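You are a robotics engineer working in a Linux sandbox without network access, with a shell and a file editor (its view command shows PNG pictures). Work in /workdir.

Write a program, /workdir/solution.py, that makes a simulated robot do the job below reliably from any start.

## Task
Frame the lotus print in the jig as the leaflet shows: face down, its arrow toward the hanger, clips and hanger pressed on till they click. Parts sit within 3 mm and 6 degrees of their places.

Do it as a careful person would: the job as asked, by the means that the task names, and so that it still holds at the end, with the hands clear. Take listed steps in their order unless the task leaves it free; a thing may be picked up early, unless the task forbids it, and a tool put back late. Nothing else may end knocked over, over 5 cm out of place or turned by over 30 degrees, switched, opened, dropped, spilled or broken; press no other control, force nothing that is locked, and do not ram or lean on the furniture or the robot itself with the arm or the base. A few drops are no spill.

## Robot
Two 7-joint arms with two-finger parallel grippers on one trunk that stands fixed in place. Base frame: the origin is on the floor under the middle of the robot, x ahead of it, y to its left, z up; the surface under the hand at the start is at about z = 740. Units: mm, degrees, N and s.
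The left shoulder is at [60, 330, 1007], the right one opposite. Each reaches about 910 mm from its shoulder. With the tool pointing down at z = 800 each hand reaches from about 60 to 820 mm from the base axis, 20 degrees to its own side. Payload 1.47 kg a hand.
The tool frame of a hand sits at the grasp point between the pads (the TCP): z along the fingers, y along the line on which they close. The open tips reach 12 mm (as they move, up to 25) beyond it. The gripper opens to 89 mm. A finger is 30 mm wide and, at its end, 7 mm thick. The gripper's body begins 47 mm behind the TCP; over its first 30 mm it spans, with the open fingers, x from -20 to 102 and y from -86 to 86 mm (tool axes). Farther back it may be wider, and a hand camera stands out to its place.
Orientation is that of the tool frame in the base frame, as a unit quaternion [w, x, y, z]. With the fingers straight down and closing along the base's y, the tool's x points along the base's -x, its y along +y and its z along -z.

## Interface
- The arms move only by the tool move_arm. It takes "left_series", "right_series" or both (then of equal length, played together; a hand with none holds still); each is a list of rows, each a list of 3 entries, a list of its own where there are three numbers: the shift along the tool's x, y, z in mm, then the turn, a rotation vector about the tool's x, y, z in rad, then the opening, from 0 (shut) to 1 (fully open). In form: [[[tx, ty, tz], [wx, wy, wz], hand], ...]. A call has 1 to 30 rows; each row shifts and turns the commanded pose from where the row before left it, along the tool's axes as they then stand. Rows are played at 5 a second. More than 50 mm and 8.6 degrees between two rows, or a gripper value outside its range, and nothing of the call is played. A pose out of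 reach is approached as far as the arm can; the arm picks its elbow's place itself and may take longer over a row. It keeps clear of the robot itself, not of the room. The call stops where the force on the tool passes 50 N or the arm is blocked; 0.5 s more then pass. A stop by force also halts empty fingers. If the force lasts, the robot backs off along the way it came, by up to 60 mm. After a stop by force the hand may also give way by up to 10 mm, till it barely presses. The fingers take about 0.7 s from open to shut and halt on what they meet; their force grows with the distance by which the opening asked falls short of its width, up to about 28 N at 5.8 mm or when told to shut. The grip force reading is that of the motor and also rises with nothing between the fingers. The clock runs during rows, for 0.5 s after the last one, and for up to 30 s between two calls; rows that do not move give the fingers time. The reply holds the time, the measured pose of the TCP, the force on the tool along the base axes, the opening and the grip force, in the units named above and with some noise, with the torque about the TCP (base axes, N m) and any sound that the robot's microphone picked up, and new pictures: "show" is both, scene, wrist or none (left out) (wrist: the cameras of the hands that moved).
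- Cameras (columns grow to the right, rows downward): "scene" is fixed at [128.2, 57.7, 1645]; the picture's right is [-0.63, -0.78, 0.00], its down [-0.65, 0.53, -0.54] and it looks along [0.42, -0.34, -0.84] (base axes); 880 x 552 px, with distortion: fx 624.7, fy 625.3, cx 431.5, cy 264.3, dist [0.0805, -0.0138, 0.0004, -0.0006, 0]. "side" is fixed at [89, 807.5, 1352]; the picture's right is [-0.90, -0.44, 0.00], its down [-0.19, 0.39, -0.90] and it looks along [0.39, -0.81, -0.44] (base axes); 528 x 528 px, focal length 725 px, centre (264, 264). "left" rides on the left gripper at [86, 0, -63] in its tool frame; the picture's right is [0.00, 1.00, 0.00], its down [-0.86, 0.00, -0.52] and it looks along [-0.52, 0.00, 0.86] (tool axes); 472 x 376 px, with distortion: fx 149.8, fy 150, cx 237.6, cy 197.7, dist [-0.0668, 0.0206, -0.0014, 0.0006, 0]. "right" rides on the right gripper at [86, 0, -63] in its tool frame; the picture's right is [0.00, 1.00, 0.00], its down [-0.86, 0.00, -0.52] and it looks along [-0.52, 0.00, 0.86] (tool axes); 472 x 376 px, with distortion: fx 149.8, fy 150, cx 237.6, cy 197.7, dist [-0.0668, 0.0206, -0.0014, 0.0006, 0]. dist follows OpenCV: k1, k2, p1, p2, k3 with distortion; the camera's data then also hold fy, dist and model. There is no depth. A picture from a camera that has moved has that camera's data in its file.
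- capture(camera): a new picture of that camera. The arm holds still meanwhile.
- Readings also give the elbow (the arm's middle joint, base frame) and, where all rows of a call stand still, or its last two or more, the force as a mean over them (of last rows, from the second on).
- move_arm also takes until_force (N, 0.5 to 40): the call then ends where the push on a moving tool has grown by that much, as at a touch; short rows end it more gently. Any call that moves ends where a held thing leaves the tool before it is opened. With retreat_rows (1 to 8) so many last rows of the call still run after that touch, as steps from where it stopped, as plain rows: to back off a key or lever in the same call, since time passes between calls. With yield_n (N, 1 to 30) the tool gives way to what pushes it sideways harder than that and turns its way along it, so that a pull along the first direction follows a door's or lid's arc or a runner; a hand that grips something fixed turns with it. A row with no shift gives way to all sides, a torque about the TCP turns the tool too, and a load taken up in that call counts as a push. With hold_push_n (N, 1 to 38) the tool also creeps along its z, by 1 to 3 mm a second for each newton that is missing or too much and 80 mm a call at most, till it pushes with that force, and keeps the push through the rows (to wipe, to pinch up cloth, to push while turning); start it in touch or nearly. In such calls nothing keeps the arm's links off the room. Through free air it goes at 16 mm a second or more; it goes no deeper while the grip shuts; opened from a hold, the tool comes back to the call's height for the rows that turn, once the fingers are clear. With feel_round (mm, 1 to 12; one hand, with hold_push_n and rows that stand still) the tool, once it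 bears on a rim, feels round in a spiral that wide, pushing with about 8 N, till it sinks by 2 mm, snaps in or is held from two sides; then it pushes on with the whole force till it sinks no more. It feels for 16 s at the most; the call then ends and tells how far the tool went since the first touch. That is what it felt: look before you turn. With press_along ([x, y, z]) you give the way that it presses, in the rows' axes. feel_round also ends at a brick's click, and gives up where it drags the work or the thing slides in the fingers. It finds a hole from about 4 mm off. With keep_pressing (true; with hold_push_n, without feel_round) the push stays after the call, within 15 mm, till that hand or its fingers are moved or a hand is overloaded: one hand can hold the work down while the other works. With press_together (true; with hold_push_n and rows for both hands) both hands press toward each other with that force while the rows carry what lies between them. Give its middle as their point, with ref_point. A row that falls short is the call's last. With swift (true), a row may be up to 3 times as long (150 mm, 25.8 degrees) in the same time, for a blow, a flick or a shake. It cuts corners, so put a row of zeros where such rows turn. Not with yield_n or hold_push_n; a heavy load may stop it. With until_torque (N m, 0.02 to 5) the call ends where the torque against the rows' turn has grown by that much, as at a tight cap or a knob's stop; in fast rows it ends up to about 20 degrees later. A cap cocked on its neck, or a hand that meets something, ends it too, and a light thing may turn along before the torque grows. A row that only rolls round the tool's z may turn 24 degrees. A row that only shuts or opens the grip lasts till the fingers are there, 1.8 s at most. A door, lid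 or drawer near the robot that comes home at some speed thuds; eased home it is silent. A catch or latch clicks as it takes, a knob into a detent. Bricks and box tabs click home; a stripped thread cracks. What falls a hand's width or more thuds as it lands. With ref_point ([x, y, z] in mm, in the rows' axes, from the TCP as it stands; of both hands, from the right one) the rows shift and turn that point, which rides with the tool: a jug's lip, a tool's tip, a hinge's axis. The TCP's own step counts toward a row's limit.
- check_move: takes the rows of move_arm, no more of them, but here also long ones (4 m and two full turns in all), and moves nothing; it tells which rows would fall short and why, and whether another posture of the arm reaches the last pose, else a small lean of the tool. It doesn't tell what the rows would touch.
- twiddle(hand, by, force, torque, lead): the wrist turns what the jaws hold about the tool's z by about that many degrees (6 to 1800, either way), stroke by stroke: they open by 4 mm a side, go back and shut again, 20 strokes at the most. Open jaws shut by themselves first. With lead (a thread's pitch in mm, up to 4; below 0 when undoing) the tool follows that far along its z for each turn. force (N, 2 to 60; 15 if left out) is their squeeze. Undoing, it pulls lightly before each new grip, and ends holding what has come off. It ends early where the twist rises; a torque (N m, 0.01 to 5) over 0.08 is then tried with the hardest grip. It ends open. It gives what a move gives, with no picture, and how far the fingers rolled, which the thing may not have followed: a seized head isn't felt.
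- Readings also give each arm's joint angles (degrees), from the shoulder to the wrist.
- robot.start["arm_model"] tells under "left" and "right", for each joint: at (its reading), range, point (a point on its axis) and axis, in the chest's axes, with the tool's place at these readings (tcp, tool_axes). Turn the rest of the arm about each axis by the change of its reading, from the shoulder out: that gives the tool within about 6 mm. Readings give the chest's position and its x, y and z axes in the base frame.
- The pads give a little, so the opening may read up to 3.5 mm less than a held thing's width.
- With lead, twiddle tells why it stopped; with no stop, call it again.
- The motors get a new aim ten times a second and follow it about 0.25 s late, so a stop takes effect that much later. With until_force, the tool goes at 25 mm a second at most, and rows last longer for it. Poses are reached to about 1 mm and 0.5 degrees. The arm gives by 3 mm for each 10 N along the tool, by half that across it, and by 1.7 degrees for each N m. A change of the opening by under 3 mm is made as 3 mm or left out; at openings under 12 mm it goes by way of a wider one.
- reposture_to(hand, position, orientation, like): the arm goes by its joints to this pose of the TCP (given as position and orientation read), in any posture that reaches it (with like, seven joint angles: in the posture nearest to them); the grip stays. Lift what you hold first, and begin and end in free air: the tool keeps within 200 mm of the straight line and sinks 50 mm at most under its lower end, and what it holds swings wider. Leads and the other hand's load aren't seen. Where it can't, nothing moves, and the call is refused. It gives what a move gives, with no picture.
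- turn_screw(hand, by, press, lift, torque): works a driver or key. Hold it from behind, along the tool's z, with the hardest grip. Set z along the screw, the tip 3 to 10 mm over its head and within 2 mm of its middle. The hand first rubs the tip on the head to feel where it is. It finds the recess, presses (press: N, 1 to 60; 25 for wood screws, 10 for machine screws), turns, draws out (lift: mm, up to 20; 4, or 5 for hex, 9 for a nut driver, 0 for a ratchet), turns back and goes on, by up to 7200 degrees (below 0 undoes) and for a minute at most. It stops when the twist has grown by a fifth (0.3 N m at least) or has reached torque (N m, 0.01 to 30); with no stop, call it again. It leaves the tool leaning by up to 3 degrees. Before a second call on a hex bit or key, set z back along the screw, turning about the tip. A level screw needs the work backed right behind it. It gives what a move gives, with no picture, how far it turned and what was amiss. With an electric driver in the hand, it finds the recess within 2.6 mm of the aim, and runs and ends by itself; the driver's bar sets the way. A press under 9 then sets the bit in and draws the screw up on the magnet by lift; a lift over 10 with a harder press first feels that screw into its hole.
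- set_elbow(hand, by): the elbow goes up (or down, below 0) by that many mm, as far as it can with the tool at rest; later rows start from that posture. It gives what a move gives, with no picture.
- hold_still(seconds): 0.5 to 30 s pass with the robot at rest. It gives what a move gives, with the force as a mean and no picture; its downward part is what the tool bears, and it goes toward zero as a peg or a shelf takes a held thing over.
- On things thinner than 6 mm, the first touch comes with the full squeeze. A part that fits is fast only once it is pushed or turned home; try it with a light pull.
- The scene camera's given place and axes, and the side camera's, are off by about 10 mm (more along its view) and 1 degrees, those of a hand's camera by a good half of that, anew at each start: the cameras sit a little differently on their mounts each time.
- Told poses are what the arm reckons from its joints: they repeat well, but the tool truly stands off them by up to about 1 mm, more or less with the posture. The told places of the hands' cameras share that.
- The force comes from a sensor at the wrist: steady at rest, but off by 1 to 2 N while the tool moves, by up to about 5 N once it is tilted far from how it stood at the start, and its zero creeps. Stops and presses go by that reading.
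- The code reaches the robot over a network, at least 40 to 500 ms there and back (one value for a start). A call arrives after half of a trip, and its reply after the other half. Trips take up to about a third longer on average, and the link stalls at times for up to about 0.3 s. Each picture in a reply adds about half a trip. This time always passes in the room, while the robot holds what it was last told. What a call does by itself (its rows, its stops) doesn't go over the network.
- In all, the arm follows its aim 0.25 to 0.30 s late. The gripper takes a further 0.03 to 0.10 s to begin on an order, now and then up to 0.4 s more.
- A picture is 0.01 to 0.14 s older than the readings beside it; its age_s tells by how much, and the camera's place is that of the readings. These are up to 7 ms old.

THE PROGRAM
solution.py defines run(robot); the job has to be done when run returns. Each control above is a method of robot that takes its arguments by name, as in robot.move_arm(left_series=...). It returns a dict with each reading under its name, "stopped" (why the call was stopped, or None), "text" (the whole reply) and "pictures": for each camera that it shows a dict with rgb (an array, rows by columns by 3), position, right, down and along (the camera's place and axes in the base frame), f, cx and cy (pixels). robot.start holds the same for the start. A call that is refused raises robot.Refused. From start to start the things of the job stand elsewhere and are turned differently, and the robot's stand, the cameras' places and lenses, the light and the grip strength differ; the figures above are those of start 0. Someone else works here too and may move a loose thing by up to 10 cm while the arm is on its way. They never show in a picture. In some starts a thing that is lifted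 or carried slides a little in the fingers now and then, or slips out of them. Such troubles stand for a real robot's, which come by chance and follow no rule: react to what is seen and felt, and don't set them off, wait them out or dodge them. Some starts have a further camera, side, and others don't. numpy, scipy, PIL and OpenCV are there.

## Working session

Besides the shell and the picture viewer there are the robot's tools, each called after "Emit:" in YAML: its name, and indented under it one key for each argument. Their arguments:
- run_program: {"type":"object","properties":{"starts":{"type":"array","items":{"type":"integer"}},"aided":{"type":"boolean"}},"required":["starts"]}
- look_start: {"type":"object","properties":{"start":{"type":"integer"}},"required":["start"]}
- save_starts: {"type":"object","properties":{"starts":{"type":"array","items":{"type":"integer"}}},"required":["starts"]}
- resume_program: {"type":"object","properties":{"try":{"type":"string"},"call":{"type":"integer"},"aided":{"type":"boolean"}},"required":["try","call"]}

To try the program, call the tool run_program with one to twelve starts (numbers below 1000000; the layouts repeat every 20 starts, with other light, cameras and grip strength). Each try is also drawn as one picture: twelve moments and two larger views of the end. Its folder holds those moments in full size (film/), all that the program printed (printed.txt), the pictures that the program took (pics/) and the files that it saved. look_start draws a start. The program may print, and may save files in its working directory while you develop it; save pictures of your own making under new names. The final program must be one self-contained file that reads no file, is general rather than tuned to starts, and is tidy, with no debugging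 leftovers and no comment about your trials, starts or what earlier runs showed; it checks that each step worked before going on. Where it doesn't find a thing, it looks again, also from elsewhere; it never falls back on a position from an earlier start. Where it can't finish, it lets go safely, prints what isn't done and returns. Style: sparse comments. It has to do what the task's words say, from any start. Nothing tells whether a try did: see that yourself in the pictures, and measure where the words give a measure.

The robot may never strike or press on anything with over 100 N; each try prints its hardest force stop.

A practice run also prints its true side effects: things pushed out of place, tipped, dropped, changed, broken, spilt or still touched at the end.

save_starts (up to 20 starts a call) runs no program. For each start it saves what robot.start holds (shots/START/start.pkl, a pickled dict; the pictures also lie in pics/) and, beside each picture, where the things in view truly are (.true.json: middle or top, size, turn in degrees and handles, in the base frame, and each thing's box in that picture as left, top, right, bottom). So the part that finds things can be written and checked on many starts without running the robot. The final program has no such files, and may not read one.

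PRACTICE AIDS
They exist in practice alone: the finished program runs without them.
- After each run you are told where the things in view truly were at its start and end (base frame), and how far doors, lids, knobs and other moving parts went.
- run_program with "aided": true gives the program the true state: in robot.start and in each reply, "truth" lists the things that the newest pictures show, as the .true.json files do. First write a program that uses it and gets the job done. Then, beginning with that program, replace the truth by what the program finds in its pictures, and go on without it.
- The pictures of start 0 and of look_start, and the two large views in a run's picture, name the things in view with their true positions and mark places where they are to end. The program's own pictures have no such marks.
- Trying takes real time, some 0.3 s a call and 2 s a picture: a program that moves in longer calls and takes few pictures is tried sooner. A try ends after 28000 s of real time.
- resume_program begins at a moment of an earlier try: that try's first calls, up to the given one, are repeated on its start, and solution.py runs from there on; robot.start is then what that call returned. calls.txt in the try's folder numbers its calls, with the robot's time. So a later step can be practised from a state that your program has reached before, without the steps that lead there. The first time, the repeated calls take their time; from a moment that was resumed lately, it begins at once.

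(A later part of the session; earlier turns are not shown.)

```bash
cd /workdir && sed -n 215,420p src/p7_steps.py; cat dev/r3.py; cat build.py; cat dev/ed.py; cat dev/lg.sh dev/mv.sh; cat dev/dbg.py
```

```text
        raise Trouble(f"no {kind} is to be found")

    def fetch(self, kind, seat):
        """Gets a part into the hand so that it can go to its seat, setting it upright on the board first if need be."""
        arm = self.arm

        def grips(part):
            relief = self.relief(part)
            return arm.untried(part_grips(part, relief, lambda in_hand: part.kind == kind and self.seat_poses(part, in_hand, seat, relief)))

        for _ in range(7):
            part = self.choose(kind, grips)
            self.inspect(part)
            grip = next(grips(part), None)
            if grip is None:
                continue
            log('pinch', part.kind, P(part.T), grip[2:], np.round(yaw_and_lean(grip.tool)[0]), yaw_and_lean(grip.tool)[1], grip.in_hand[:3, 3])  #dbg
            view = arm.travel(grip.tool @ shift(z=-30), self.relief(), grip.opening, look=True)
            if view.shows(part.middle, self.scene(part)):
                evidence, area = Patch(view, part.kind, part.middle, self.scene(part)).evidence(part.T)
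                log('last look', part.kind, evidence / (area + 1), area)  #dbg
                if evidence < 0.1 * area:
                    raise Lost(part)
            arm.take(part, grip)
            arm.move(arm.pose @ shift(z=-30), 12, 0)
            if grip.direct:
                return part
            self.set_down()
        raise Trouble(f"no {kind} comes to lie so that it can be gripped")

    def sight_seat(self, view, kind, seat):
        """The seat of a part, as a picture shows its pocket or pin."""
        body, mark = (POCKET, shift(z=6)) if kind == "key" else (PIN, shift(z=-7))
        T, share, tried = fit_pose([view], [body], self.jig @ seat @ mark, [1.5, 1.5, 0.05, 0.01, 0.01, 1], self.things(), spacing=1.5)
        log('seat', kind, (inv(self.jig @ seat) @ T @ inv(mark))[:3, 3], yaw_of(inv(self.jig @ seat) @ T), share, tried)  #dbg
        if kind == 'key': log('halves', [(inv(T) @ fit_pose([view], [h], T, [1, 1, 0.05, 0.01, 0.01, 0.1], self.things(), spacing=1.5, radii=(2, 1.5, 1.2))[0])[:2, 3] for h in HALF_POCKETS])  #dbg
        return inv(self.jig) @ T @ inv(mark) if share > 0.5 and tried > 8 else seat

    def start_part(self, seat):
        """Starts the held part in its pocket or on its pin, trying round the place seen; gives that place."""
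        arm, part = self.arm, self.arm.held
        entry, hover = (12, 32) if part.kind == "key" else (5, 34)
        for _ in range(2):
            if not self.seat_poses(part, part.in_hand, seat, self.relief()):
                break
            view = self.hover(lambda: shift(z=hover) @ self.seat_poses(part, part.in_hand, seat, self.relief())[0])
            if not self.sight_held(view, [2, 0.5, 0.7, 1, 4, 2], spacing=1.5):
                break
            seen = self.sight_seat(view, part.kind, seat)
            goal = min((self.jig @ seen @ turn(Z * flip) @ inv(part.in_hand) for flip in (0, 180)), key=lambda T: np.linalg.norm(rotvec_of(inv(arm.pose) @ T)))
            arm.move(shift(z=entry + 7) @ goal, 10)
            for x, y in [(0, 0), (0, 0), *disc(0, 0, 0.7, 6), *disc(0, 0, 1.4, 10)]:
                arm.touch(shift(x, y, entry + 3) @ goal, shift(x, y) @ goal, force=4)
                log('start', part.kind, (inv(self.jig @ seen) @ arm.pose @ part.in_hand)[:3, 3], arm.force, arm.reply['right_moment'])  #dbg
                if arm.pose[2, 3] < goal[2, 3] + entry - 2.5:
                    return seen
                arm.rise(2.5, settle=0)
        self.set_down()
        raise Trouble(f"the {part.kind} does not find its place")

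    def feel_height(self, point, yaw=180, force=2.0, above=14):
        """Lowers the shut fingers on a point of the jig; gives how far above it they touch."""
        T = self.jig @ hand(np.asarray(point) + Z * tip_reach(0), yaw)
        self.arm.travel(shift(z=above) @ T, self.relief(), 0, 1)
        self.arm.touch(shift(z=-4) @ T, force=force)
        return self.arm.pose[2, 3] - T[2, 3]

    def seat_part(self, name):
        arm, (kind, seat) = self.arm, PART_SEATS[name]
        part = arm.held or self.fetch(kind, seat)
        seen = self.start_part(seat)
        arm.clicked = False
        if kind != "key":
            arm.press(14, 5)
            log('pushed', name, (inv(self.jig @ seen) @ arm.pose @ part.in_hand)[:3, 3], arm.force, arm.clicked)  #dbg
        arm.release(7)
        arm.rise(25, 10, look=True)
        part.T = self.jig @ seen
        top = apply(seen, (0, 0, HALF_HEIGHT[kind]))
        first = self.feel_height(top, 180, above=16)
        arm.press(32, 8)
        height = apply(inv(self.jig) @ arm.pose, (0, 0, tip_reach(0)))[2]
        log('pressed', name, first, height - top[2], arm.force, arm.clicked)  #dbg
        arm.rise(30, 15)
        view = self.see(part.middle, 180, 120, 20, 0)
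        self.sight_jig(view)
        T, share, tried = fit_pose([view], [part.body], self.jig @ seen, [1, 1, 0.5, 0.5, 0.5, 4], self.scene(part), spacing=1.5)
        log('seated', name, (inv(self.jig @ seat) @ T)[:3, 3], rotvec_of(inv(self.jig @ seat) @ T), share, tried)  #dbg
        self.loose.remove(part)
        self.seated[name] = part, seen

    def pick_sheet(self, name):
        if self.standing[name] > 10:
            self.slide_sheet(name, 0)
        sheet = self.grip_sheet(name)
        del self.standing[name]
        self.arm.rise(30, 8)
        return sheet

    def lower_sheet(self, level):
        """Stands the held sheet in the rebate, one corner first, and lets it down on one finger."""
        arm, sheet = self.arm, self.arm.held

        def standing(corner, dip=0.0, lean=0.0):
            return self.jig @ shift(*corner) @ turn(X * -lean) @ turn(Y * -dip) @ shift(SHEET_HALF) @ inv(sheet.in_hand)

        def corner():
            return apply(inv(self.jig) @ arm.pose @ sheet.in_hand, (-SHEET_HALF, 0, 0))

        # The first sheet's corner comes down inside the lip, on the jig's floor.
        inset, sunk = (12, LIP) if level == LIP else (9, 0)
        x, y = inset - REBATE_X, inset - REBATE_Y
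        self.hover(lambda: standing((x, y, BAR_HEIGHT + 16), 7))
        arm.move(standing((x, y, level + 9), 7), 8, 0)
        arm.touch(standing((x, y, level - sunk - 7), 7), force=1.5, step=1)
        floor = corner()[2] + sunk
        log('sheet corner', sheet.kind, corner() - (x, y, level - sunk), arm.force, arm.reply['right_moment'])  #dbg
        arm.move(standing((x, y, floor + 2), 7))
        found = arm.touch(standing((-REBATE_X - 8, y, floor + 2), 7), force=1.5, step=0.8)
        log('sheet wall', found, corner() - (-REBATE_X, y, level), arm.force, arm.reply['right_moment'])  #dbg
        x = corner()[0] + 1.2 - (BAR_HEIGHT - level - 2) * np.tan(np.radians(7))
        arm.play([standing((x, y, floor + 1.5), dip) for dip in (5.5, 4, 2.5)])
        found = arm.play([standing((x, y, floor + 1.5), dip) for dip in np.arange(2, -4, -0.4)], until_force=1.2)
        dip = np.degrees(np.arcsin((inv(self.jig) @ arm.pose @ sheet.in_hand)[2, 0])) + 0.5
        log('sheet level', found, dip, corner() - (-REBATE_X, y, level), arm.force, arm.reply['right_moment'])  #dbg
        arm.play([standing((x, y - 1, floor + 1.5 + sheet.grip * lean / 120), dip, lean) for lean in np.linspace(0, 35, 8)[1:]], 1)
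        found = arm.touch(standing((x, -REBATE_Y - 4, floor + 0.7 + sheet.grip * 0.29), dip, 35), force=1.5, step=0.8)
        log('sheet foot', found, corner() - (-REBATE_X, -REBATE_Y, level), arm.force, arm.reply['right_moment'])  #dbg
        arm.held = None
        for width in 14, 26, 40:
            arm.jaws(width)
        tip = apply(inv(self.jig) @ arm.pose, (0, -20, tip_reach(40)))
        angles = np.linspace(np.arctan2(tip[2] - level, tip[1] + REBATE_Y), np.arcsin((BAR_HEIGHT + 6.5 - level) / 112), 9)[1:]
        way = [(tip[0], 112 * np.cos(a) - REBATE_Y, level + 112 * np.sin(a)) for a in angles]
        way += [(tip[0], y, way[-1][2]) for y in np.linspace(way[-1][1], REBATE_Y + 12, 9)[1:]]
        arm.play([shift(*self.jig[:3, :3] @ (point - tip)) @ arm.pose for point in way], 1)
        arm.rise(30)

    def settle_sheet(self, name, top):
        """Feels whether a sheet lies flat in the rebate; where it rides on a bar, draws it off with the fingertips."""
        arm, signs = self.arm, np.array([(1, 1), (-1, -1), (1, -1), (-1, 1)])
        spots = np.c_[signs * (REBATE_X - 24, REBATE_Y - 11), np.full(4, top)]
        for _ in range(5):
            self.sight_jig(self.see(self.jig[:3, 3], 180, 200, 0, 0, 0))
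            heights = [self.feel_height(spot, above=BAR_HEIGHT + 14 - top) for spot in spots[:2]]
            log('sheet heights', name, np.array(heights))  #dbg
            if max(heights) < 2.5:
                return
            heights += [self.feel_height(spot, above=BAR_HEIGHT + 14 - top) for spot in spots[2:]]
            way = -unit(np.r_[np.array(heights) @ signs, 0])
            self.feel_height(way * (45, 53, 0) / max(abs(way[1]), 0.7) - 8 * way + Z * top, above=BAR_HEIGHT + 14 - top)
            arm.play(line(arm.pose, shift(*self.jig[:3, :3] @ way * 10) @ arm.pose, 1.5), hold_push_n=4)
            log('sheet drawn', np.array(heights), way, arm.force)  #dbg
            arm.rise(15)
        raise Trouble(f"the {name} does not lie flat")

    def lay_sheet(self, name):
        level = LIP + sum(THICK[layer] for layer in LAYERS[:LAYERS.index(name)])
        if name not in self.seated:
            sheet = self.arm.held or self.pick_sheet(name)
            self.lower_sheet(level)
            self.seated[name] = sheet, shift(0, -SHEET_HEIGHT / 2, level + THICK[name] / 2) @ turn(X * -90)
        self.settle_sheet(name, level + THICK[name])

    def recover(self, trouble):
        if not self.arm.held:
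            self.arm.move(self.arm.pose @ shift(z=-35), 15)
        if isinstance(trouble, Lost):
            thing = trouble.thing
            if thing.kind in PARTS:
                self.loose.remove(thing)
                self.look_round(thing.middle, thing.kind)
            elif thing.kind in self.standing:
                self.find_rack()
            elif thing.kind in SHEETS:
                raise trouble
            else:
                self.find_fallen_bar(thing)

    def attempt(self, step, *arguments):
        """Does a step, with a few more tries after a trouble; tells whether it is done."""
        trouble = None
        for _ in range(5):
            try:
                if trouble:
                    self.recover(trouble)
                step(*arguments)
                return True
            except Trouble as error:
                trouble = error
                print(*arguments, error)
                log(traceback.format_exc())  #dbg
        return False
RESUME=None
def run(robot):
    job=Job(robot)
    try:
        if RESUME: restore(job,RESUME)
        else:
            job.arm.park_left(); job.calibrate(); job.find_rack(); job.find_bars(); job.find_parts()
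            log('found',[(t.kind,P(t.T)) for t in job.loose]); log('room',job.room)
        steps=[(job.seat_bar,n) for n in BAR_SEATS]+[(job.seat_part,n) for n in PART_SEATS if 'key' in n]+[(job.lay_sheet,n) for n in LAYERS]+[(job.seat_part,n) for n in PART_SEATS if 'key' not in n]
        for f,n in steps:
            if n in job.seated: continue
            ckpt(job,n)
            if n=='near right clip': job.find_parts()
            if not job.attempt(f,n) and 'key' not in n: break
    except Exception as e:
        log(traceback.format_exc()); print(repr(e))
    job.arm.held=None; job.arm.look(); job.arm.rise(80,look=True)
    log('real',time.time()-D.t0)
import sys,glob,re
mode=sys.argv[1] if len(sys.argv)>1 else 'dev'
src=''.join(open(f).read() for f in sorted(glob.glob('/workdir/src/p*.py')))
if mode=='final':
    src=''.join(l for l in src.splitlines(True) if not l.rstrip().endswith('#dbg')).rstrip()+'\n'
else:
    src+='\n'+open('/workdir/dev/dbg.py').read()
    for f in sys.argv[2:]: src+='\n'+open(f).read()
compile(src,'solution.py','exec'); open('/workdir/solution.py','w').write(src); print(mode,len(src.splitlines()),'lines')
def sub(f,a,b,n=1):
    f='/workdir/'+f; s=open(f).read(); assert s.count(a)>=1,(f,a); open(f,'w').write(s.replace(a,b) if n==0 else s.replace(a,b,n))
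def cut(f,a,b,new):
    f='/workdir/'+f; s=open(f).read(); i=s.index(a); j=s.index(b,i) if b else len(s); open(f,'w').write(s[:i]+new+s[j:])
P1,P2,P3,P4,P5,P6,P7=['src/p%s.py'%n for n in ('1_shapes','2_vision','3_arm','4_find','5_grasp','6_job','7_steps')]
#!/bin/bash
# usage: lg.sh run start [n] [exclude]
grep -v "\] part \|\] bar [0-9]\|~~~\|^    \|^ *^" /workdir/runs/$1_start$2/log.txt | grep -v "${4:-zzzz}" | sed 's/  */ /g; s/File "solution.py", //' | tail -${3:-30} | cut -c1-${W:-190}
#!/bin/bash
# usage: mv.sh run start from to
awk -v a=$3 -v b=${4:-99999} '/^[0-9]/{n=$1} n>=a && n<=b && !/ERR/' /workdir/runs/$1_start$2/moves.txt | sed "s/move_arm //; s/  */ /g; s/'until_force': /uf/; s/'show': 'wrist'/pic/; s/'swift': True/sw/; s/STOP stopped in /STOP /; s/(right hand): //; s/the force on the tool changed by as much as was asked.*/touch/; s/, / /g" | cut -c1-${W:-230}
import pickle, time, traceback, os
np.set_printoptions(suppress=True, linewidth=200, precision=2)
class D: tag=''; n=0; calls=0; f=None; t0=time.time(); robot=None; truth={}
def log(*a):
    if D.f is None: D.f=open('log.txt','w')
    print('[c%d p%d]'%(D.calls,D.n),*[round(float(v),2) if isinstance(v,(float,np.floating)) else v for v in a],file=D.f,flush=True)
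def P(T): return '(%.1f %.1f %.1f y%.1f t%.1f)'%(*T[:3,3],yaw_of(T),tilt_of(T))
class Spy:
    def __init__(s,robot):
        s._r=robot; s.start=robot.start; s.Refused=robot.Refused; D.cf=open('moves.txt','w')
    def __getattr__(s,name):
        f=getattr(s._r,name)
        def g(**kw):
            t=time.time(); D.calls+=1; r=f(**kw)
            if 'right_position' in r:
                o={k:v for k,v in kw.items() if not k.endswith('series')}
                extra={k:v for k,v in r.items() if not k.startswith(('left','right','chest')) and k not in('text','pictures','truth','stopped','time_s')}
                print(D.calls,name,len(kw.get('right_series',[])),o,'t',r['time_s'],r['right_position'],'w',r['right_grip_width'],r['right_finger_force'],'F',r['right_ft_force'],'M',r['right_moment'],'J',np.round(r['right_joint angles']).astype(int),'E',np.round(r['right_elbow']).astype(int),'STOP '+str(r['stopped']) if r['stopped'] else '',extra or '','%.1fs'%(time.time()-t),file=D.cf,flush=True)
            if D.calls==3 or 'click' in r.get('text','') or kw.get('feel_round'): print('   TEXT',[l for l in r['text'].splitlines() if not l.startswith(('left','right','chest','truth'))][:6] if D.calls>3 else '',file=D.cf,flush=True)
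            if r.get('truth'): D.truth=r['truth']
            return r
        return g
_vi=View.__init__
def _view_init(self,picture,reading,width,lens):
    _vi(self,picture,reading,width,lens); self.n=D.n
    os.makedirs('views',exist_ok=True); pickle.dump((dict(picture),width,D.tag,D.truth,reading,_state()),open('views/%03d.pkl'%D.n,'wb')); D.n+=1
View.__init__=_view_init

D.job=None
def _state():
    j=D.job
    if j is None: return None
    f=lambda t:(t.kind,t.T.copy(),None if t.in_hand is None else t.in_hand.copy())
    import inspect
    return dict(jig=j.jig,rack=j.rack,board=j.board,lens=dict(j.arm.lens),standing=dict(j.standing),room=dict(j.room),loose=[f(t) for t in j.loose],seated={k:(t.kind,s) for k,(t,s) in j.seated.items()},held=f(j.arm.held) if j.arm.held else None,stack=[q.function for q in inspect.stack(0)[2:9]][::-1])
_ji=Bench.__init__
def _job_init(self,robot):
    cv2.setNumThreads(1); _ji(self,Spy(robot)); D.job=self
Bench.__init__=_job_init

_play=Arm.play
def _play2(self,poses,settle=0,look=False,**o):
    poses=list(poses); r=_play(self,poses,settle,look,**o)
    if poses and not self.reply['stopped']: print('   ERR',D.calls,settle,(self.pose-poses[-1])[:3,3].round(2),rotvec_of(inv(poses[-1])@self.pose).round(2),file=D.cf)
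    return r
Arm.play=_play2
def ckpt(job,name):
    st=_state(); st['calls']=D.calls+getattr(D,'base',0); st['asked']=job.arm.asked
    os.makedirs('ckpt',exist_ok=True); pickle.dump(st,open('ckpt/%s.pkl'%name.replace(' ','_'),'wb')); log('CKPT',name,st['calls'])
def _thing(k,T=None,ih=None):
    t=Thing(k,PARTS[k] if k in PARTS else SHEETS[k] if k in SHEETS else BARS[LONG if k=='long bar' else SHORT],T); t.in_hand=ih; return t
def restore(job,path):
    st=pickle.load(open(path,'rb')); job.jig,job.rack,job.board,job.standing=st['jig'],st['rack'],st['board'],st['standing']
    job.room=st['room']; job.arm.lens.update(st['lens']); job.loose=[_thing(*a) for a in st['loose']]; job.seated={k:(_thing(kind,job.jig@s),s) for k,(kind,s) in st['seated'].items()}
    job.arm.asked=st['asked']; D.base=st['calls']
```

```bash
cd /workdir && for s in 4 24; do echo == $s; grep -n "passes\|passed\|overload\|blocked" runs/012_start$s/moves.txt | cut -c1-330 | head -8; done; grep -h "STOP" runs/012_start*/moves.txt | sed 's/.*STOP //' | sed 's/[0-9.]\+/N/g' | cut -c1-150 | sort | uniq -c
```

```text
== 4
128:75 move_arm 8 {'hold_push_n': 32, 'press_along': [-0.001993978066241272, 0.0060019339787262364, 0.999980000219998]} t 184.2 [407.8, -269.2, 792.2] w 0.0 22.0 F [1.5, -2.7, 4.1] M [-0.03, -0.16, -0.03] J [-101    5  109  152   -9   30   17] E [ 108 -346 1300] STOP stopped in row 3 (right hand): the force on the tool passed it
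== 24
129:76 move_arm 8 {'hold_push_n': 32, 'press_along': [-0.0, -0.001999998000002, 0.9999980000019999]} t 179.8 [406.1, -267.7, 792.3] w 0.0 22.7 F [0.2, -0.3, 0.7] M [0.04, 0.03, 0.0] J [-97   6 106 153 -12  30  19] E [ 108 -353 1300] STOP stopped in row 3 (right hand): the force on the tool passed its limit at 56 N (the readings 
    852 stopped in row N (right hand): the force on the tool changed by as much as was asked; the commanded pose now lies on the row's line, as far along as t
      2 stopped in row N (right hand): the force on the tool passed its limit at N N (the readings are from after the stop); the commanded pose is now the mea
      5 stopped in row N (right hand): the held thing left the tool; the commanded pose is now the measured one {'stopped in row N (right hand)': 'the held th
      2 stopped in row N (right hand): the held thing left the tool; the commanded pose is now the measured one {'stops so far': 'N, the hardest at N N', 'sto
```

```bash
cd /workdir && for s in 4 24 44 10 30 50; do echo == $s; grep -h "heard" runs/012_start$s/moves.txt | sed "s/move_arm //; s/  */ /g; s/ J \[.*\] E \[[^]]*\]//; s/'press_along': \[[^]]*\]//; s/stopped in .*asked[^{]*/touch /" | cut -c1-200; done
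```

```text
== 4
413 5 {'hold_push_n': 14, } t 854.4 [464.4, -112.9, 798.3] w 14.0 27.3 F [-3.0, -3.0, 14.0] M [-0.13, 0.16, -0.03] {'heard': 'snap', 'stops so far': '1, the hardest at 72 N'} 5.5s
642 5 {'hold_push_n': 14, } t 1338.1 [612.0, -189.2, 798.6] w 13.7 28.0 F [-7.1, -1.2, 11.9] M [-0.12, 0.15, -0.01] {'heard': 'snap', 'stops so far': '1, the hardest at 72 N'} 6.1s
== 24
494 5 {'hold_push_n': 14, } t 919.1 [462.2, -264.2, 798.9] w 14.0 28.5 F [-3.3, -2.4, 13.0] M [0.0, 0.07, 0.03] {'heard': 'snap', 'stops so far': '1, the hardest at 56 N'} 6.5s
620 5 {'hold_push_n': 14, } t 1117.5 [463.0, -116.3, 799.3] w 14.0 28.4 F [-3.3, -1.6, 12.7] M [-0.01, -0.05, -0.01] {'heard': 'snap', 'stops so far': '1, the hardest at 56 N'} 6.5s
680 8 {'hold_push_n': 32, } t 1222.4 [553.2, -261.7, 805.6] w 0.0 21.9 F [-14.5, -2.3, 31.2] M [0.05, 0.13, -0.04] {'heard': 'snap', 'stops so far': '1, the hardest at 56 N'} 4.9s
844 8 {'hold_push_n': 32, } t 1493.5 [556.7, -113.4, 805.6] w 0.0 22.7 F [-14.8, -8.2, 31.9] M [-0.09, 0.22, 0.02] {'heard': 'snap', 'stops so far': '1, the hardest at 56 N'} 6.5s
861 8 {'hold_push_n': 32, } t 1530.5 [609.4, -188.4, 805.8] w 0.0 21.9 F [-16.8, -5.5, 31.8] M [0.02, 0.21, -0.02] {'heard': 'snap', 'stops so far': '1, the hardest at 56 N'} 5.0s
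== 44
316 2 {} t 780.5 [463.7, -264.2, 797.1] w 20.7 0.0 F [0.4, 1.3, 0.5] M [-0.2, 0.05, 0.0] {'heard': 'snap'} 5.8s
358 5 {'hold_push_n': 14, } t 862.0 [461.7, -115.2, 798.2] w 13.9 28.4 F [-2.5, 0.2, 12.0] M [-0.23, 0.09, -0.04] {'heard': 'snap'} 3.8s
408 8 {'hold_push_n': 32, } t 962.5 [555.6, -263.8, 805.9] w 0.0 21.0 F [-13.5, 0.1, 31.3] M [-0.24, 0.42, -0.01] {'heard': 'snap'} 4.7s
420 5 {'hold_push_n': 14, } t 990.0 [547.3, -113.6, 797.4] w 13.9 28.5 F [-3.6, -0.6, 9.1] M [-0.27, -0.04, -0.03] {'heard': 'snap'} 3.8s
450 8 {'hold_push_n': 32, } t 1055.0 [611.2, -188.6, 806.4] w 0.0 22.2 F [-16.8, -3.2, 31.9] M [-0.37, 0.5, -0.02] {'heard': 'snap'} 9.2s
== 10
480 5 {'hold_push_n': 14, } t 994.8 [463.6, -264.1, 798.6] w 14.0 28.5 F [-2.6, -0.4, 13.0] M [-0.02, 0.34, 0.03] {'heard': 'snap'} 3.7s
522 8 {'hold_push_n': 32, } t 1088.3 [552.8, -265.4, 805.7] w 0.0 22.2 F [-15.0, -3.5, 31.7] M [-0.03, 0.51, 0.02] {'heard': 'snap'} 9.8s
== 30
== 50
```

```bash
cd /workdir && dev/mv.sh 012 4 66 80 | cut -c1-260; echo; dev/mv.sh 012 44 300 322 | sed "s/'press_along': \[[^]]*\]//" | cut -c1-220; grep -n "start clip\|pushed\|pressed\|seated\|seat clip\|in hand clip" runs/012_start44/log.txt | sed -n 1,200p | cut -c1-150 | tail -60
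```

```text
66 2 {} t 167.4 [371.2 -330.0 775.9] w 17.9 28.1 F [0.1 -0.1 -0.6] M [-0.01 0.01 -0.01] J [-104 8 106 156 -34 36 -41] E [ 103 -367 1299] 1.9s
67 3 {} t 168.7 [373.4 -324.1 804.7] w 17.9 28.0 F [0.4 -0.2 -0.7] M [0.0 0.05 -0.02] J [-110 17 115 154 -39 46 -37] E [ 82 -407 1294] 2.2s
68 6 {pic 'swift': False} t 170.6 [404.8 -267.7 823.2] w 17.9 28.3 F [-0.4 -0.4 -0.6] M [0.04 -0.05 -0.01] J [-97 4 111 143 -13 49 -22] E [ 109 -335 1301] 4.4s
69 3 {} t 172.0 [405.4 -269.2 811.0] w 17.9 28.4 F [0.0 -0.2 -0.5] M [0.02 0.0 -0.01] J [-97 2 109 145 -10 44 -24] E [ 110 -329 1300] 2.5s
70 15 {uf4} t 175.5 [405.0 -268.6 795.5] w 17.9 27.7 F [-0.2 0.0 0.0] M [-0.05 -0.03 0.0] J [-100 -5 113 146 -1 40 -31] E [ 115 -295 1297] STOP row 14 touch
71 2 {} t 176.8 [405.2 -268.6 795.6] w 25.0 0.0 F [-0.1 0.1 -0.4] M [-0.03 -0.02 0.01] J [-100 -5 113 146 -1 40 -31] E [ 115 -294 1297] 2.0s
72 4 {pic} t 178.2 [405.6 -268.8 820.9] w 25.0 0.0 F [-0.1 0.1 -0.3] M [-0.02 -0.02 0.0] J [-95 7 108 145 -16 47 -20] E [ 108 -353 1300] 2.6s
73 4 {sw} t 179.8 [404.1 -269.6 808.2] w 0.0 22.3 F [0.1 -0.8 -0.1] M [0.12 -0.01 0.0] J [-108 11 116 152 -18 34 23] E [ 94 -376 1299] 2.1s
74 14 {uf2.0} t 183.1 [405.2 -269.3 792.4] w 0.0 22.7 F [0.1 0.1 -0.2] M [-0.02 0.0 0.0] J [-103 6 111 153 -11 29 18] E [ 105 -351 1300] STOP row 13 touch
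75 8 {'hold_push_n': 32 'press_along': [-0.001993978066241272 0.0060019339787262364 0.999980000219998]} t 184.2 [407.8 -269.2 792.2] w 0.0 22.0 F [1.5 -2.7 4.1] M [-0.03 -0.16 -0.03] J [-101 5 109 152 -9 30 17] E [ 108 -346 1300] 
76 4 {} t 185.7 [406.6 -269.3 821.1] w 0.0 22.8 F [0.0 -0.5 -0.2] M [0.06 -0.01 -0.01] J [-108 14 116 151 -21 38 26] E [ 88 -393 1296] {'stops so far': '1 the hardest at 72 N'} 2.7s
77 3 {pic sw} t 187.0 [338.7 -270.0 819.4] w 88.9 0.1 F [0.0 -0.2 -0.6] M [0.02 0.0 0.0] J [-123 30 129 163 -35 42 37] E [ 31 -449 1278] {'stops so far': '1 the hardest at 72 N'} 2.5s
78 4 {pic sw} t 188.8 [411.1 -331.7 799.4] w 88.9 0.0 F [-0.1 -0.3 0.0] M [0.03 -0.03 0.0] J [-107 12 104 152 -21 33 15] E [ 95 -390 1296] {'stops so far': '1 the hardest at 72 N'} 3.0s
79 14 {pic sw} t 192.3 [458.9 -291.8 800.3] w 88.9 0.1 F [-0.2 -0.2 -0.3] M [0.02 -0.04 -0.01] J [-123 -8 129 143 11 33 97] E [ 133 -292 1293] {'stops so far': '1 the hardest at 72 N'} 5.1s
80 3 {} t 194.8 [459.0 -291.6 907.5] w 88.9 0.1 F [-0.2 0.0 -0.3] M [0.01 -0.04 -0.01] J [-123 14 130 137 -13 53 116] E [ 74 -384 1300] {'stops so far': '1 the hardest at 72 N'} 2.9s

300 10 {uf4} t 751.3 [463.4 -261.9 802.1] w 13.9 27.5 F [0.3 0.9 1.0] M [-0.15 0.05 0.01] J [ 7 6 3 141 -1 33 -96] E [ 140 -318 1293] STOP row 10 touch
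301 1 {} t 752.3 [463.0 -261.9 804.1] w 13.9 28.3 F [0.5 1.2 0.6] M [-0.19 0.05 0.0] J [ 7 5 3 141 -1 34 -96] E [ 139 -318 1294] 2.8s
302 10 {uf4} t 755.0 [463.4 -261.6 801.9] w 13.9 27.8 F [0.5 1.3 0.5] M [-0.21 0.05 0.0] J [ 7 6 3 141 -1 33 -96] E [ 141 -318 1293] STOP row 10 touch
303 1 {} t 756.0 [463.5 -261.1 804.1] w 13.9 27.6 F [0.3 1.4 0.4] M [-0.21 0.04 0.0] J [ 7 5 3 141 -1 34 -96] E [ 139 -318 1294] 4.0s
304 10 {uf4} t 758.7 [462.2 -262.2 802.1] w 13.9 28.0 F [0.6 1.3 0.6] M [-0.2 0.05 0.0] J [ 7 6 3 141 -1 33 -96] E [ 140 -318 1294] STOP row 10 touch
305 1 {} t 759.7 [462.4 -261.9 804.3] w 13.9 27.6 F [0.4 1.4 0.5] M [-0.22 0.04 -0.01] J [ 7 5 3 141 -1 34 -96] E [ 138 -318 1294] 3.1s
306 10 {uf4} t 762.3 [460.8 -261.8 802.0] w 13.9 28.0 F [0.6 1.3 0.9] M [-0.19 0.05 -0.01] J [ 7 5 3 142 -1 33 -96] E [ 139 -318 1294] STOP row 9 touch
307 1 {} t 763.3 [460.9 -261.6 804.2] w 13.9 27.3 F [0.2 1.2 0.3] M [-0.19 0.02 -0.01] J [ 7 5 3 142 -1 34 -96] E [ 137 -318 1294] 2.9s
308 10 {uf4} t 766.0 [460.6 -263.0 802.1] w 13.9 28.1 F [0.3 1.3 0.7] M [-0.22 0.01 0.0] J [ 6 5 3 142 -1 33 -96] E [ 138 -318 1294] STOP row 9 touch
309 1 {} t 767.0 [460.6 -263.0 804.2] w 13.9 28.0 F [0.2 1.2 0.3] M [-0.2 0.02 0.01] J [ 6 5 3 142 -1 33 -96] E [ 137 -318 1294] 3.5s
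310 9 {uf4} t 769.3 [461.8 -263.1 802.1] w 13.9 27.7 F [0.2 1.3 0.8] M [-0.19 0.0 0.0] J [ 6 5 3 142 -1 33 -96] E [ 139 -318 1294] STOP row 8 touch
311 1 {} t 770.3 [461.4 -263.2 804.3] w 13.9 28.3 F [0.3 1.2 0.5] M [-0.19 0.01 0.01] J [ 6 5 3 142 -1 34 -96] E [ 137 -318 1294] 3.1s
312 9 {uf4} t 772.7 [461.7 -264.0 802.0] w 13.9 27.8 F [0.2 1.4 0.5] M [-0.21 0.01 0.0] J [ 6 6 3 141 -2 33 -95] E [ 139 -318 1294] STOP row 8 touch
313 1 {} t 773.7 [461.6 -264.2 804.4] w 13.9 27.8 F [0.4 1.5 0.5] M [-0.22 0.04 0.0] J [ 6 5 3 141 -2 34 -95] E [ 138 -318 1294] 3.2s
314 9 {uf4} t 776.3 [463.4 -264.2 801.3] w 13.9 27.8 F [0.2 1.4 0.3] M [-0.21 0.02 0.01] J [ 6 6 3 141 -1 33 -96] E [ 141 -318 1293] STOP row 9 touch
315 5 {'hold_push_n': 14 } t 778.1 [464.4 -263.9 801.0] w 13.9 27.7 F [-4.0 0.2 12.9] M [-0.29 0.16 0.0] J [ 6 6 3 141 -2 33 -96] E [ 142 -318 1293] 6.8
316 2 {} t 780.5 [463.7 -264.2 797.1] w 20.7 0.0 F [0.4 1.3 0.5] M [-0.2 0.05 0.0] J [ 6 6 3 141 -1 32 -96] E [ 144 -318 1292] {'heard': 'snap'} 5.8s
317 4 {pic} t 782.1 [463.7 -264.3 820.5] w 20.7 0.1 F [0.4 1.2 0.6] M [-0.19 0.05 -0.01] J [ 6 3 3 141 -1 36 -96] E [ 126 -320 1297] 3.3s
318 7 {sw} t 784.5 [463.5 -264.4 821.9] w 0.0 22.2 F [0.4 1.3 0.3] M [-0.22 0.03 0.0] J [ 9 3 0 141 0 37 10] E [ 125 -319 1297] 3.4s
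319 14 {uf2.0} t 787.7 [463.1 -264.5 806.5] w 0.0 22.1 F [0.5 1.3 0.8] M [-0.19 0.04 0.0] J [ 9 5 0 141 0 34 9] E [ 136 -318 1294] STOP row 12 touch
320 8 {'hold_push_n': 32 } t 790.1 [464.4 -264.5 805.8] w 0.0 22.0 F [-11.2 -1.4 30.8] M [-0.28 0.33 0.01] J [ 9 5 0 141 0 34 9] E [ 138 -317 1294] 8.8s
321 4 {} t 791.7 [462.7 -264.4 822.1] w 0.0 22.5 F [0.3 1.3 0.3] M [-0.21 0.03 0.01] J [ 9 2 0 141 0 36 10] E [ 124 -320 1297] 4.6s
322 3 {pic sw} t 793.1 [397.4 -263.4 830.8] w 88.7 0.1 F [0.3 1.4 0.5] M [-0.21 0.03 0.01] J [ 10 -10 1 153 1 37 10] E [ 61 -329 1305] 3.0s
258:[c298 p103] start clip [ 0.55 -1.79  3.01] [0.4 1.2 0.7] [-0.19, 0.05, 0.0]
259:[c300 p103] start clip [ 0.75 -1.09  3.01] [0.3 0.9 1. ] [-0.15, 0.05, 0.01]
260:[c302 p103] start clip [ 1.05 -1.08  2.81] [0.5 1.3 0.5] [-0.21, 0.05, 0.0]
261:[c304 p103] start clip [0.45 0.11 3.01] [0.6 1.3 0.6] [-0.2, 0.05, 0.0]
262:[c306 p103] start clip [0.85 1.52 2.91] [0.6 1.3 0.9] [-0.19, 0.05, -0.01]
263:[c308 p103] start clip [-0.35  1.71  3.01] [0.3 1.3 0.7] [-0.22, 0.01, 0.0]
264:[c310 p103] start clip [-0.48  0.52  3.01] [0.2 1.3 0.8] [-0.19, 0.0, 0.0]
265:[c312 p103] start clip [-1.53  0.69  2.92] [0.2 1.4 0.5] [-0.21, 0.01, 0.0]
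266:[c314 p103] start clip [-1.55 -1.09  2.21] [0.2 1.4 0.3] [-0.21, 0.02, 0.01]
267:[c315 p103] pushed near right clip [-1.28 -2.13  1.91] [-4.   0.2 12.9] False
268:[c320 p104] pressed near right clip -0.02 -0.72 [-11.2  -1.4  30.8] False
270:[c322 p105] seated near right clip [-0.69 -1.2   0.11] [ 0.22 -0.13 -0.81] 0.75 80.0
277:[c329 p109] in hand clip [-0.51 -0.22  0.83  0.2  -6.58  1.53] [0.94] [35.]
278:[c329 p109] seat clip [ 0.05 -1.87  0.  ] 0.01 0.86 14.0
279:[c331 p109] start clip [-0.46  0.74  3.36] [0.2 1.4 1.1] [-0.2, 0.03, -0.03]
280:[c333 p109] start clip [-0.56 -0.76  3.26] [0.3 1.4 0.7] [-0.2, 0.05, -0.02]
281:[c335 p109] start clip [-0.76  0.84  3.66] [0.1 1.4 0.6] [-0.21, 0.01, -0.02]
282:[c337 p109] start clip [-0.45  0.55  3.56] [0.2 1.4 0.5] [-0.21, 0.03, -0.01]
283:[c339 p109] start clip [-0.79 -0.52  3.35] [0.3 1.3 0.7] [-0.22, 0.04, -0.02]
284:[c341 p109] start clip [ 0.12 -0.56  3.24] [0.1 1.2 0.9] [-0.19, 0.05, -0.01]
285:[c343 p109] start clip [ 0.99 -0.85  3.25] [0.2 1.4 0.6] [-0.21, 0.0, -0.02]
286:[c345 p109] start clip [0.55 0.61 3.35] [0.2 1.3 1. ] [-0.2, 0.03, -0.01]
287:[c347 p109] start clip [-0.4   0.82  3.35] [0.4 1.2 0.8] [-0.2, 0.05, -0.01]
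288:[c349 p109] start clip [-1.05  1.19  3.25] [0.4 1.4 0.6] [-0.21, 0.04, -0.01]
289:[c351 p109] start clip [-0.85  0.79  3.35] [0.2 1.3 0.7] [-0.2, 0.01, -0.01]
290:[c353 p109] start clip [-2.15 -0.3   3.25] [0.3 1.4 0.8] [-0.21, 0.02, -0.02]
291:[c355 p109] start clip [-0.99 -1.87  2.84] [0.3 1.2 0.7] [-0.2, 0.03, -0.01]
292:[c357 p109] start clip [ 0.35 -1.61  0.45] [0.3 1.8 0.8] [-0.21, 0.01, -0.02]
293:[c358 p109] pushed near left clip [-0.07 -0.56 -2.44] [-2.5  0.2 12. ] False
294:[c363 p110] pressed near left clip -0.23 -0.93 [-12.5  -5.   33.5] False
296:[c365 p111] seated near left clip [-0.04 -1.31 -0.18] [-0.    0.21  1.19] 0.45 78.0
303:[c372 p115] in hand clip [-2.71 -0.19  0.88  0.23 -3.78 -0.95] [0.76] [45.]
304:[c372 p115] seat clip [-0.31 -0.89 -0.  ] 0.0 0.85 13.0
305:[c374 p115] start clip [-0.28 -0.16  2.86] [0.1 1.1 1.1] [-0.17, 0.03, 0.0]
306:[c376 p115] start clip [-0.22 -0.69  2.96] [0.1 1.2 0.8] [-0.19, 0.0, 0.0]
307:[c378 p115] start clip [ 0.33 -1.31  2.86] [0.3 1.4 0.6] [-0.19, 0.01, -0.01]
308:[c380 p115] start clip [ 0.05 -0.3   2.76] [-0.1  1.1  0.8] [-0.19, -0.01, -0.01]
309:[c382 p115] start clip [0.95 0.16 2.66] [0.5 1.4 0.5] [-0.22, 0.05, 0.0]
310:[c384 p115] start clip [-0.04  1.02  2.75] [0.3 1.1 1. ] [-0.17, 0.03, -0.01]
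311:[c386 p115] start clip [-0.64 -0.38  2.95] [0.3 1.3 0.8] [-0.2, 0.04, 0.0]
312:[c388 p115] start clip [-0.66 -0.63  2.86] [0.3 1.3 0.9] [-0.21, 0.03, -0.02]
313:[c390 p115] start clip [-0.21 -1.72  2.96] [0.  1.3 1.1] [-0.21, 0.03, -0.02]
314:[c392 p115] start clip [ 1.04 -0.84  2.86] [0.2 1.5 0.8] [-0.22, 0.0, 0.01]
315:[c394 p115] start clip [ 1.05 -0.88  2.75] [0.3 1.4 0.9] [-0.21, -0.01, -0.01]
316:[c396 p115] start clip [1.36 0.01 2.75] [0.2 1.4 0.7] [-0.23, 0.02, 0.01]
317:[c398 p115] start clip [0.45 0.57 2.76] [0.1 1.6 0.9] [-0.23, 0.0, -0.01]
318:[c400 p115] start clip [0.55 1.27 2.66] [0.4 1.5 1.1] [-0.23, 0.0, 0.0]
319:[c402 p115] start clip [-0.3   1.49  2.17] [-0.2  1.5  0.7] [-0.24, 0.0, -0.01]
320:[c403 p115] pushed far right clip [ 0.02  0.59 -1.74] [-3.5  1.4  8.7] False
321:[c408 p116] pressed far right clip 1.04 -0.96 [-13.5   0.1  31.3] False
323:[c410 p117] seated far right clip [-0.82 -0.74  0.17] [-0.   -0.11 -5.07] 0.75 80.0
330:[c417 p121] in hand clip [-0.97 -0.04  0.64  0.04 -7.37  0.83] [0.82] [45.]
331:[c417 p121] seat clip [-0.96 -1.73  0.  ] 0.0 0.53 15.0
332:[c419 p121] start clip [-0.03  0.27  1.57] [0.2 1.3 0.7] [-0.2, 0.04, -0.02]
333:[c420 p121] pushed far left clip [-0.33  1.07 -3.51] [-3.6 -0.6  9.1] False
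334:[c425 p122] pressed far left clip -0.74 -1.44 [-13.1  -4.3  31. ] False
336:[c427 p123] seated far left clip [-0.63 -1.82 -0.15] [0.01 0.06 4.93] 0.46 78.0
350:[c445 p127] pushed hanger [ 0.44  1.75 -0.68] [-7.   1.2 14.4] False
351:[c450 p128] pressed hanger 0.2 -1.2 [-16.8  -3.2  31.9] False
353:[c452 p129] seated hanger [ 0.7  -0.32 -0.14] [0.35 0.1  2.22] 0.86 141.0
```

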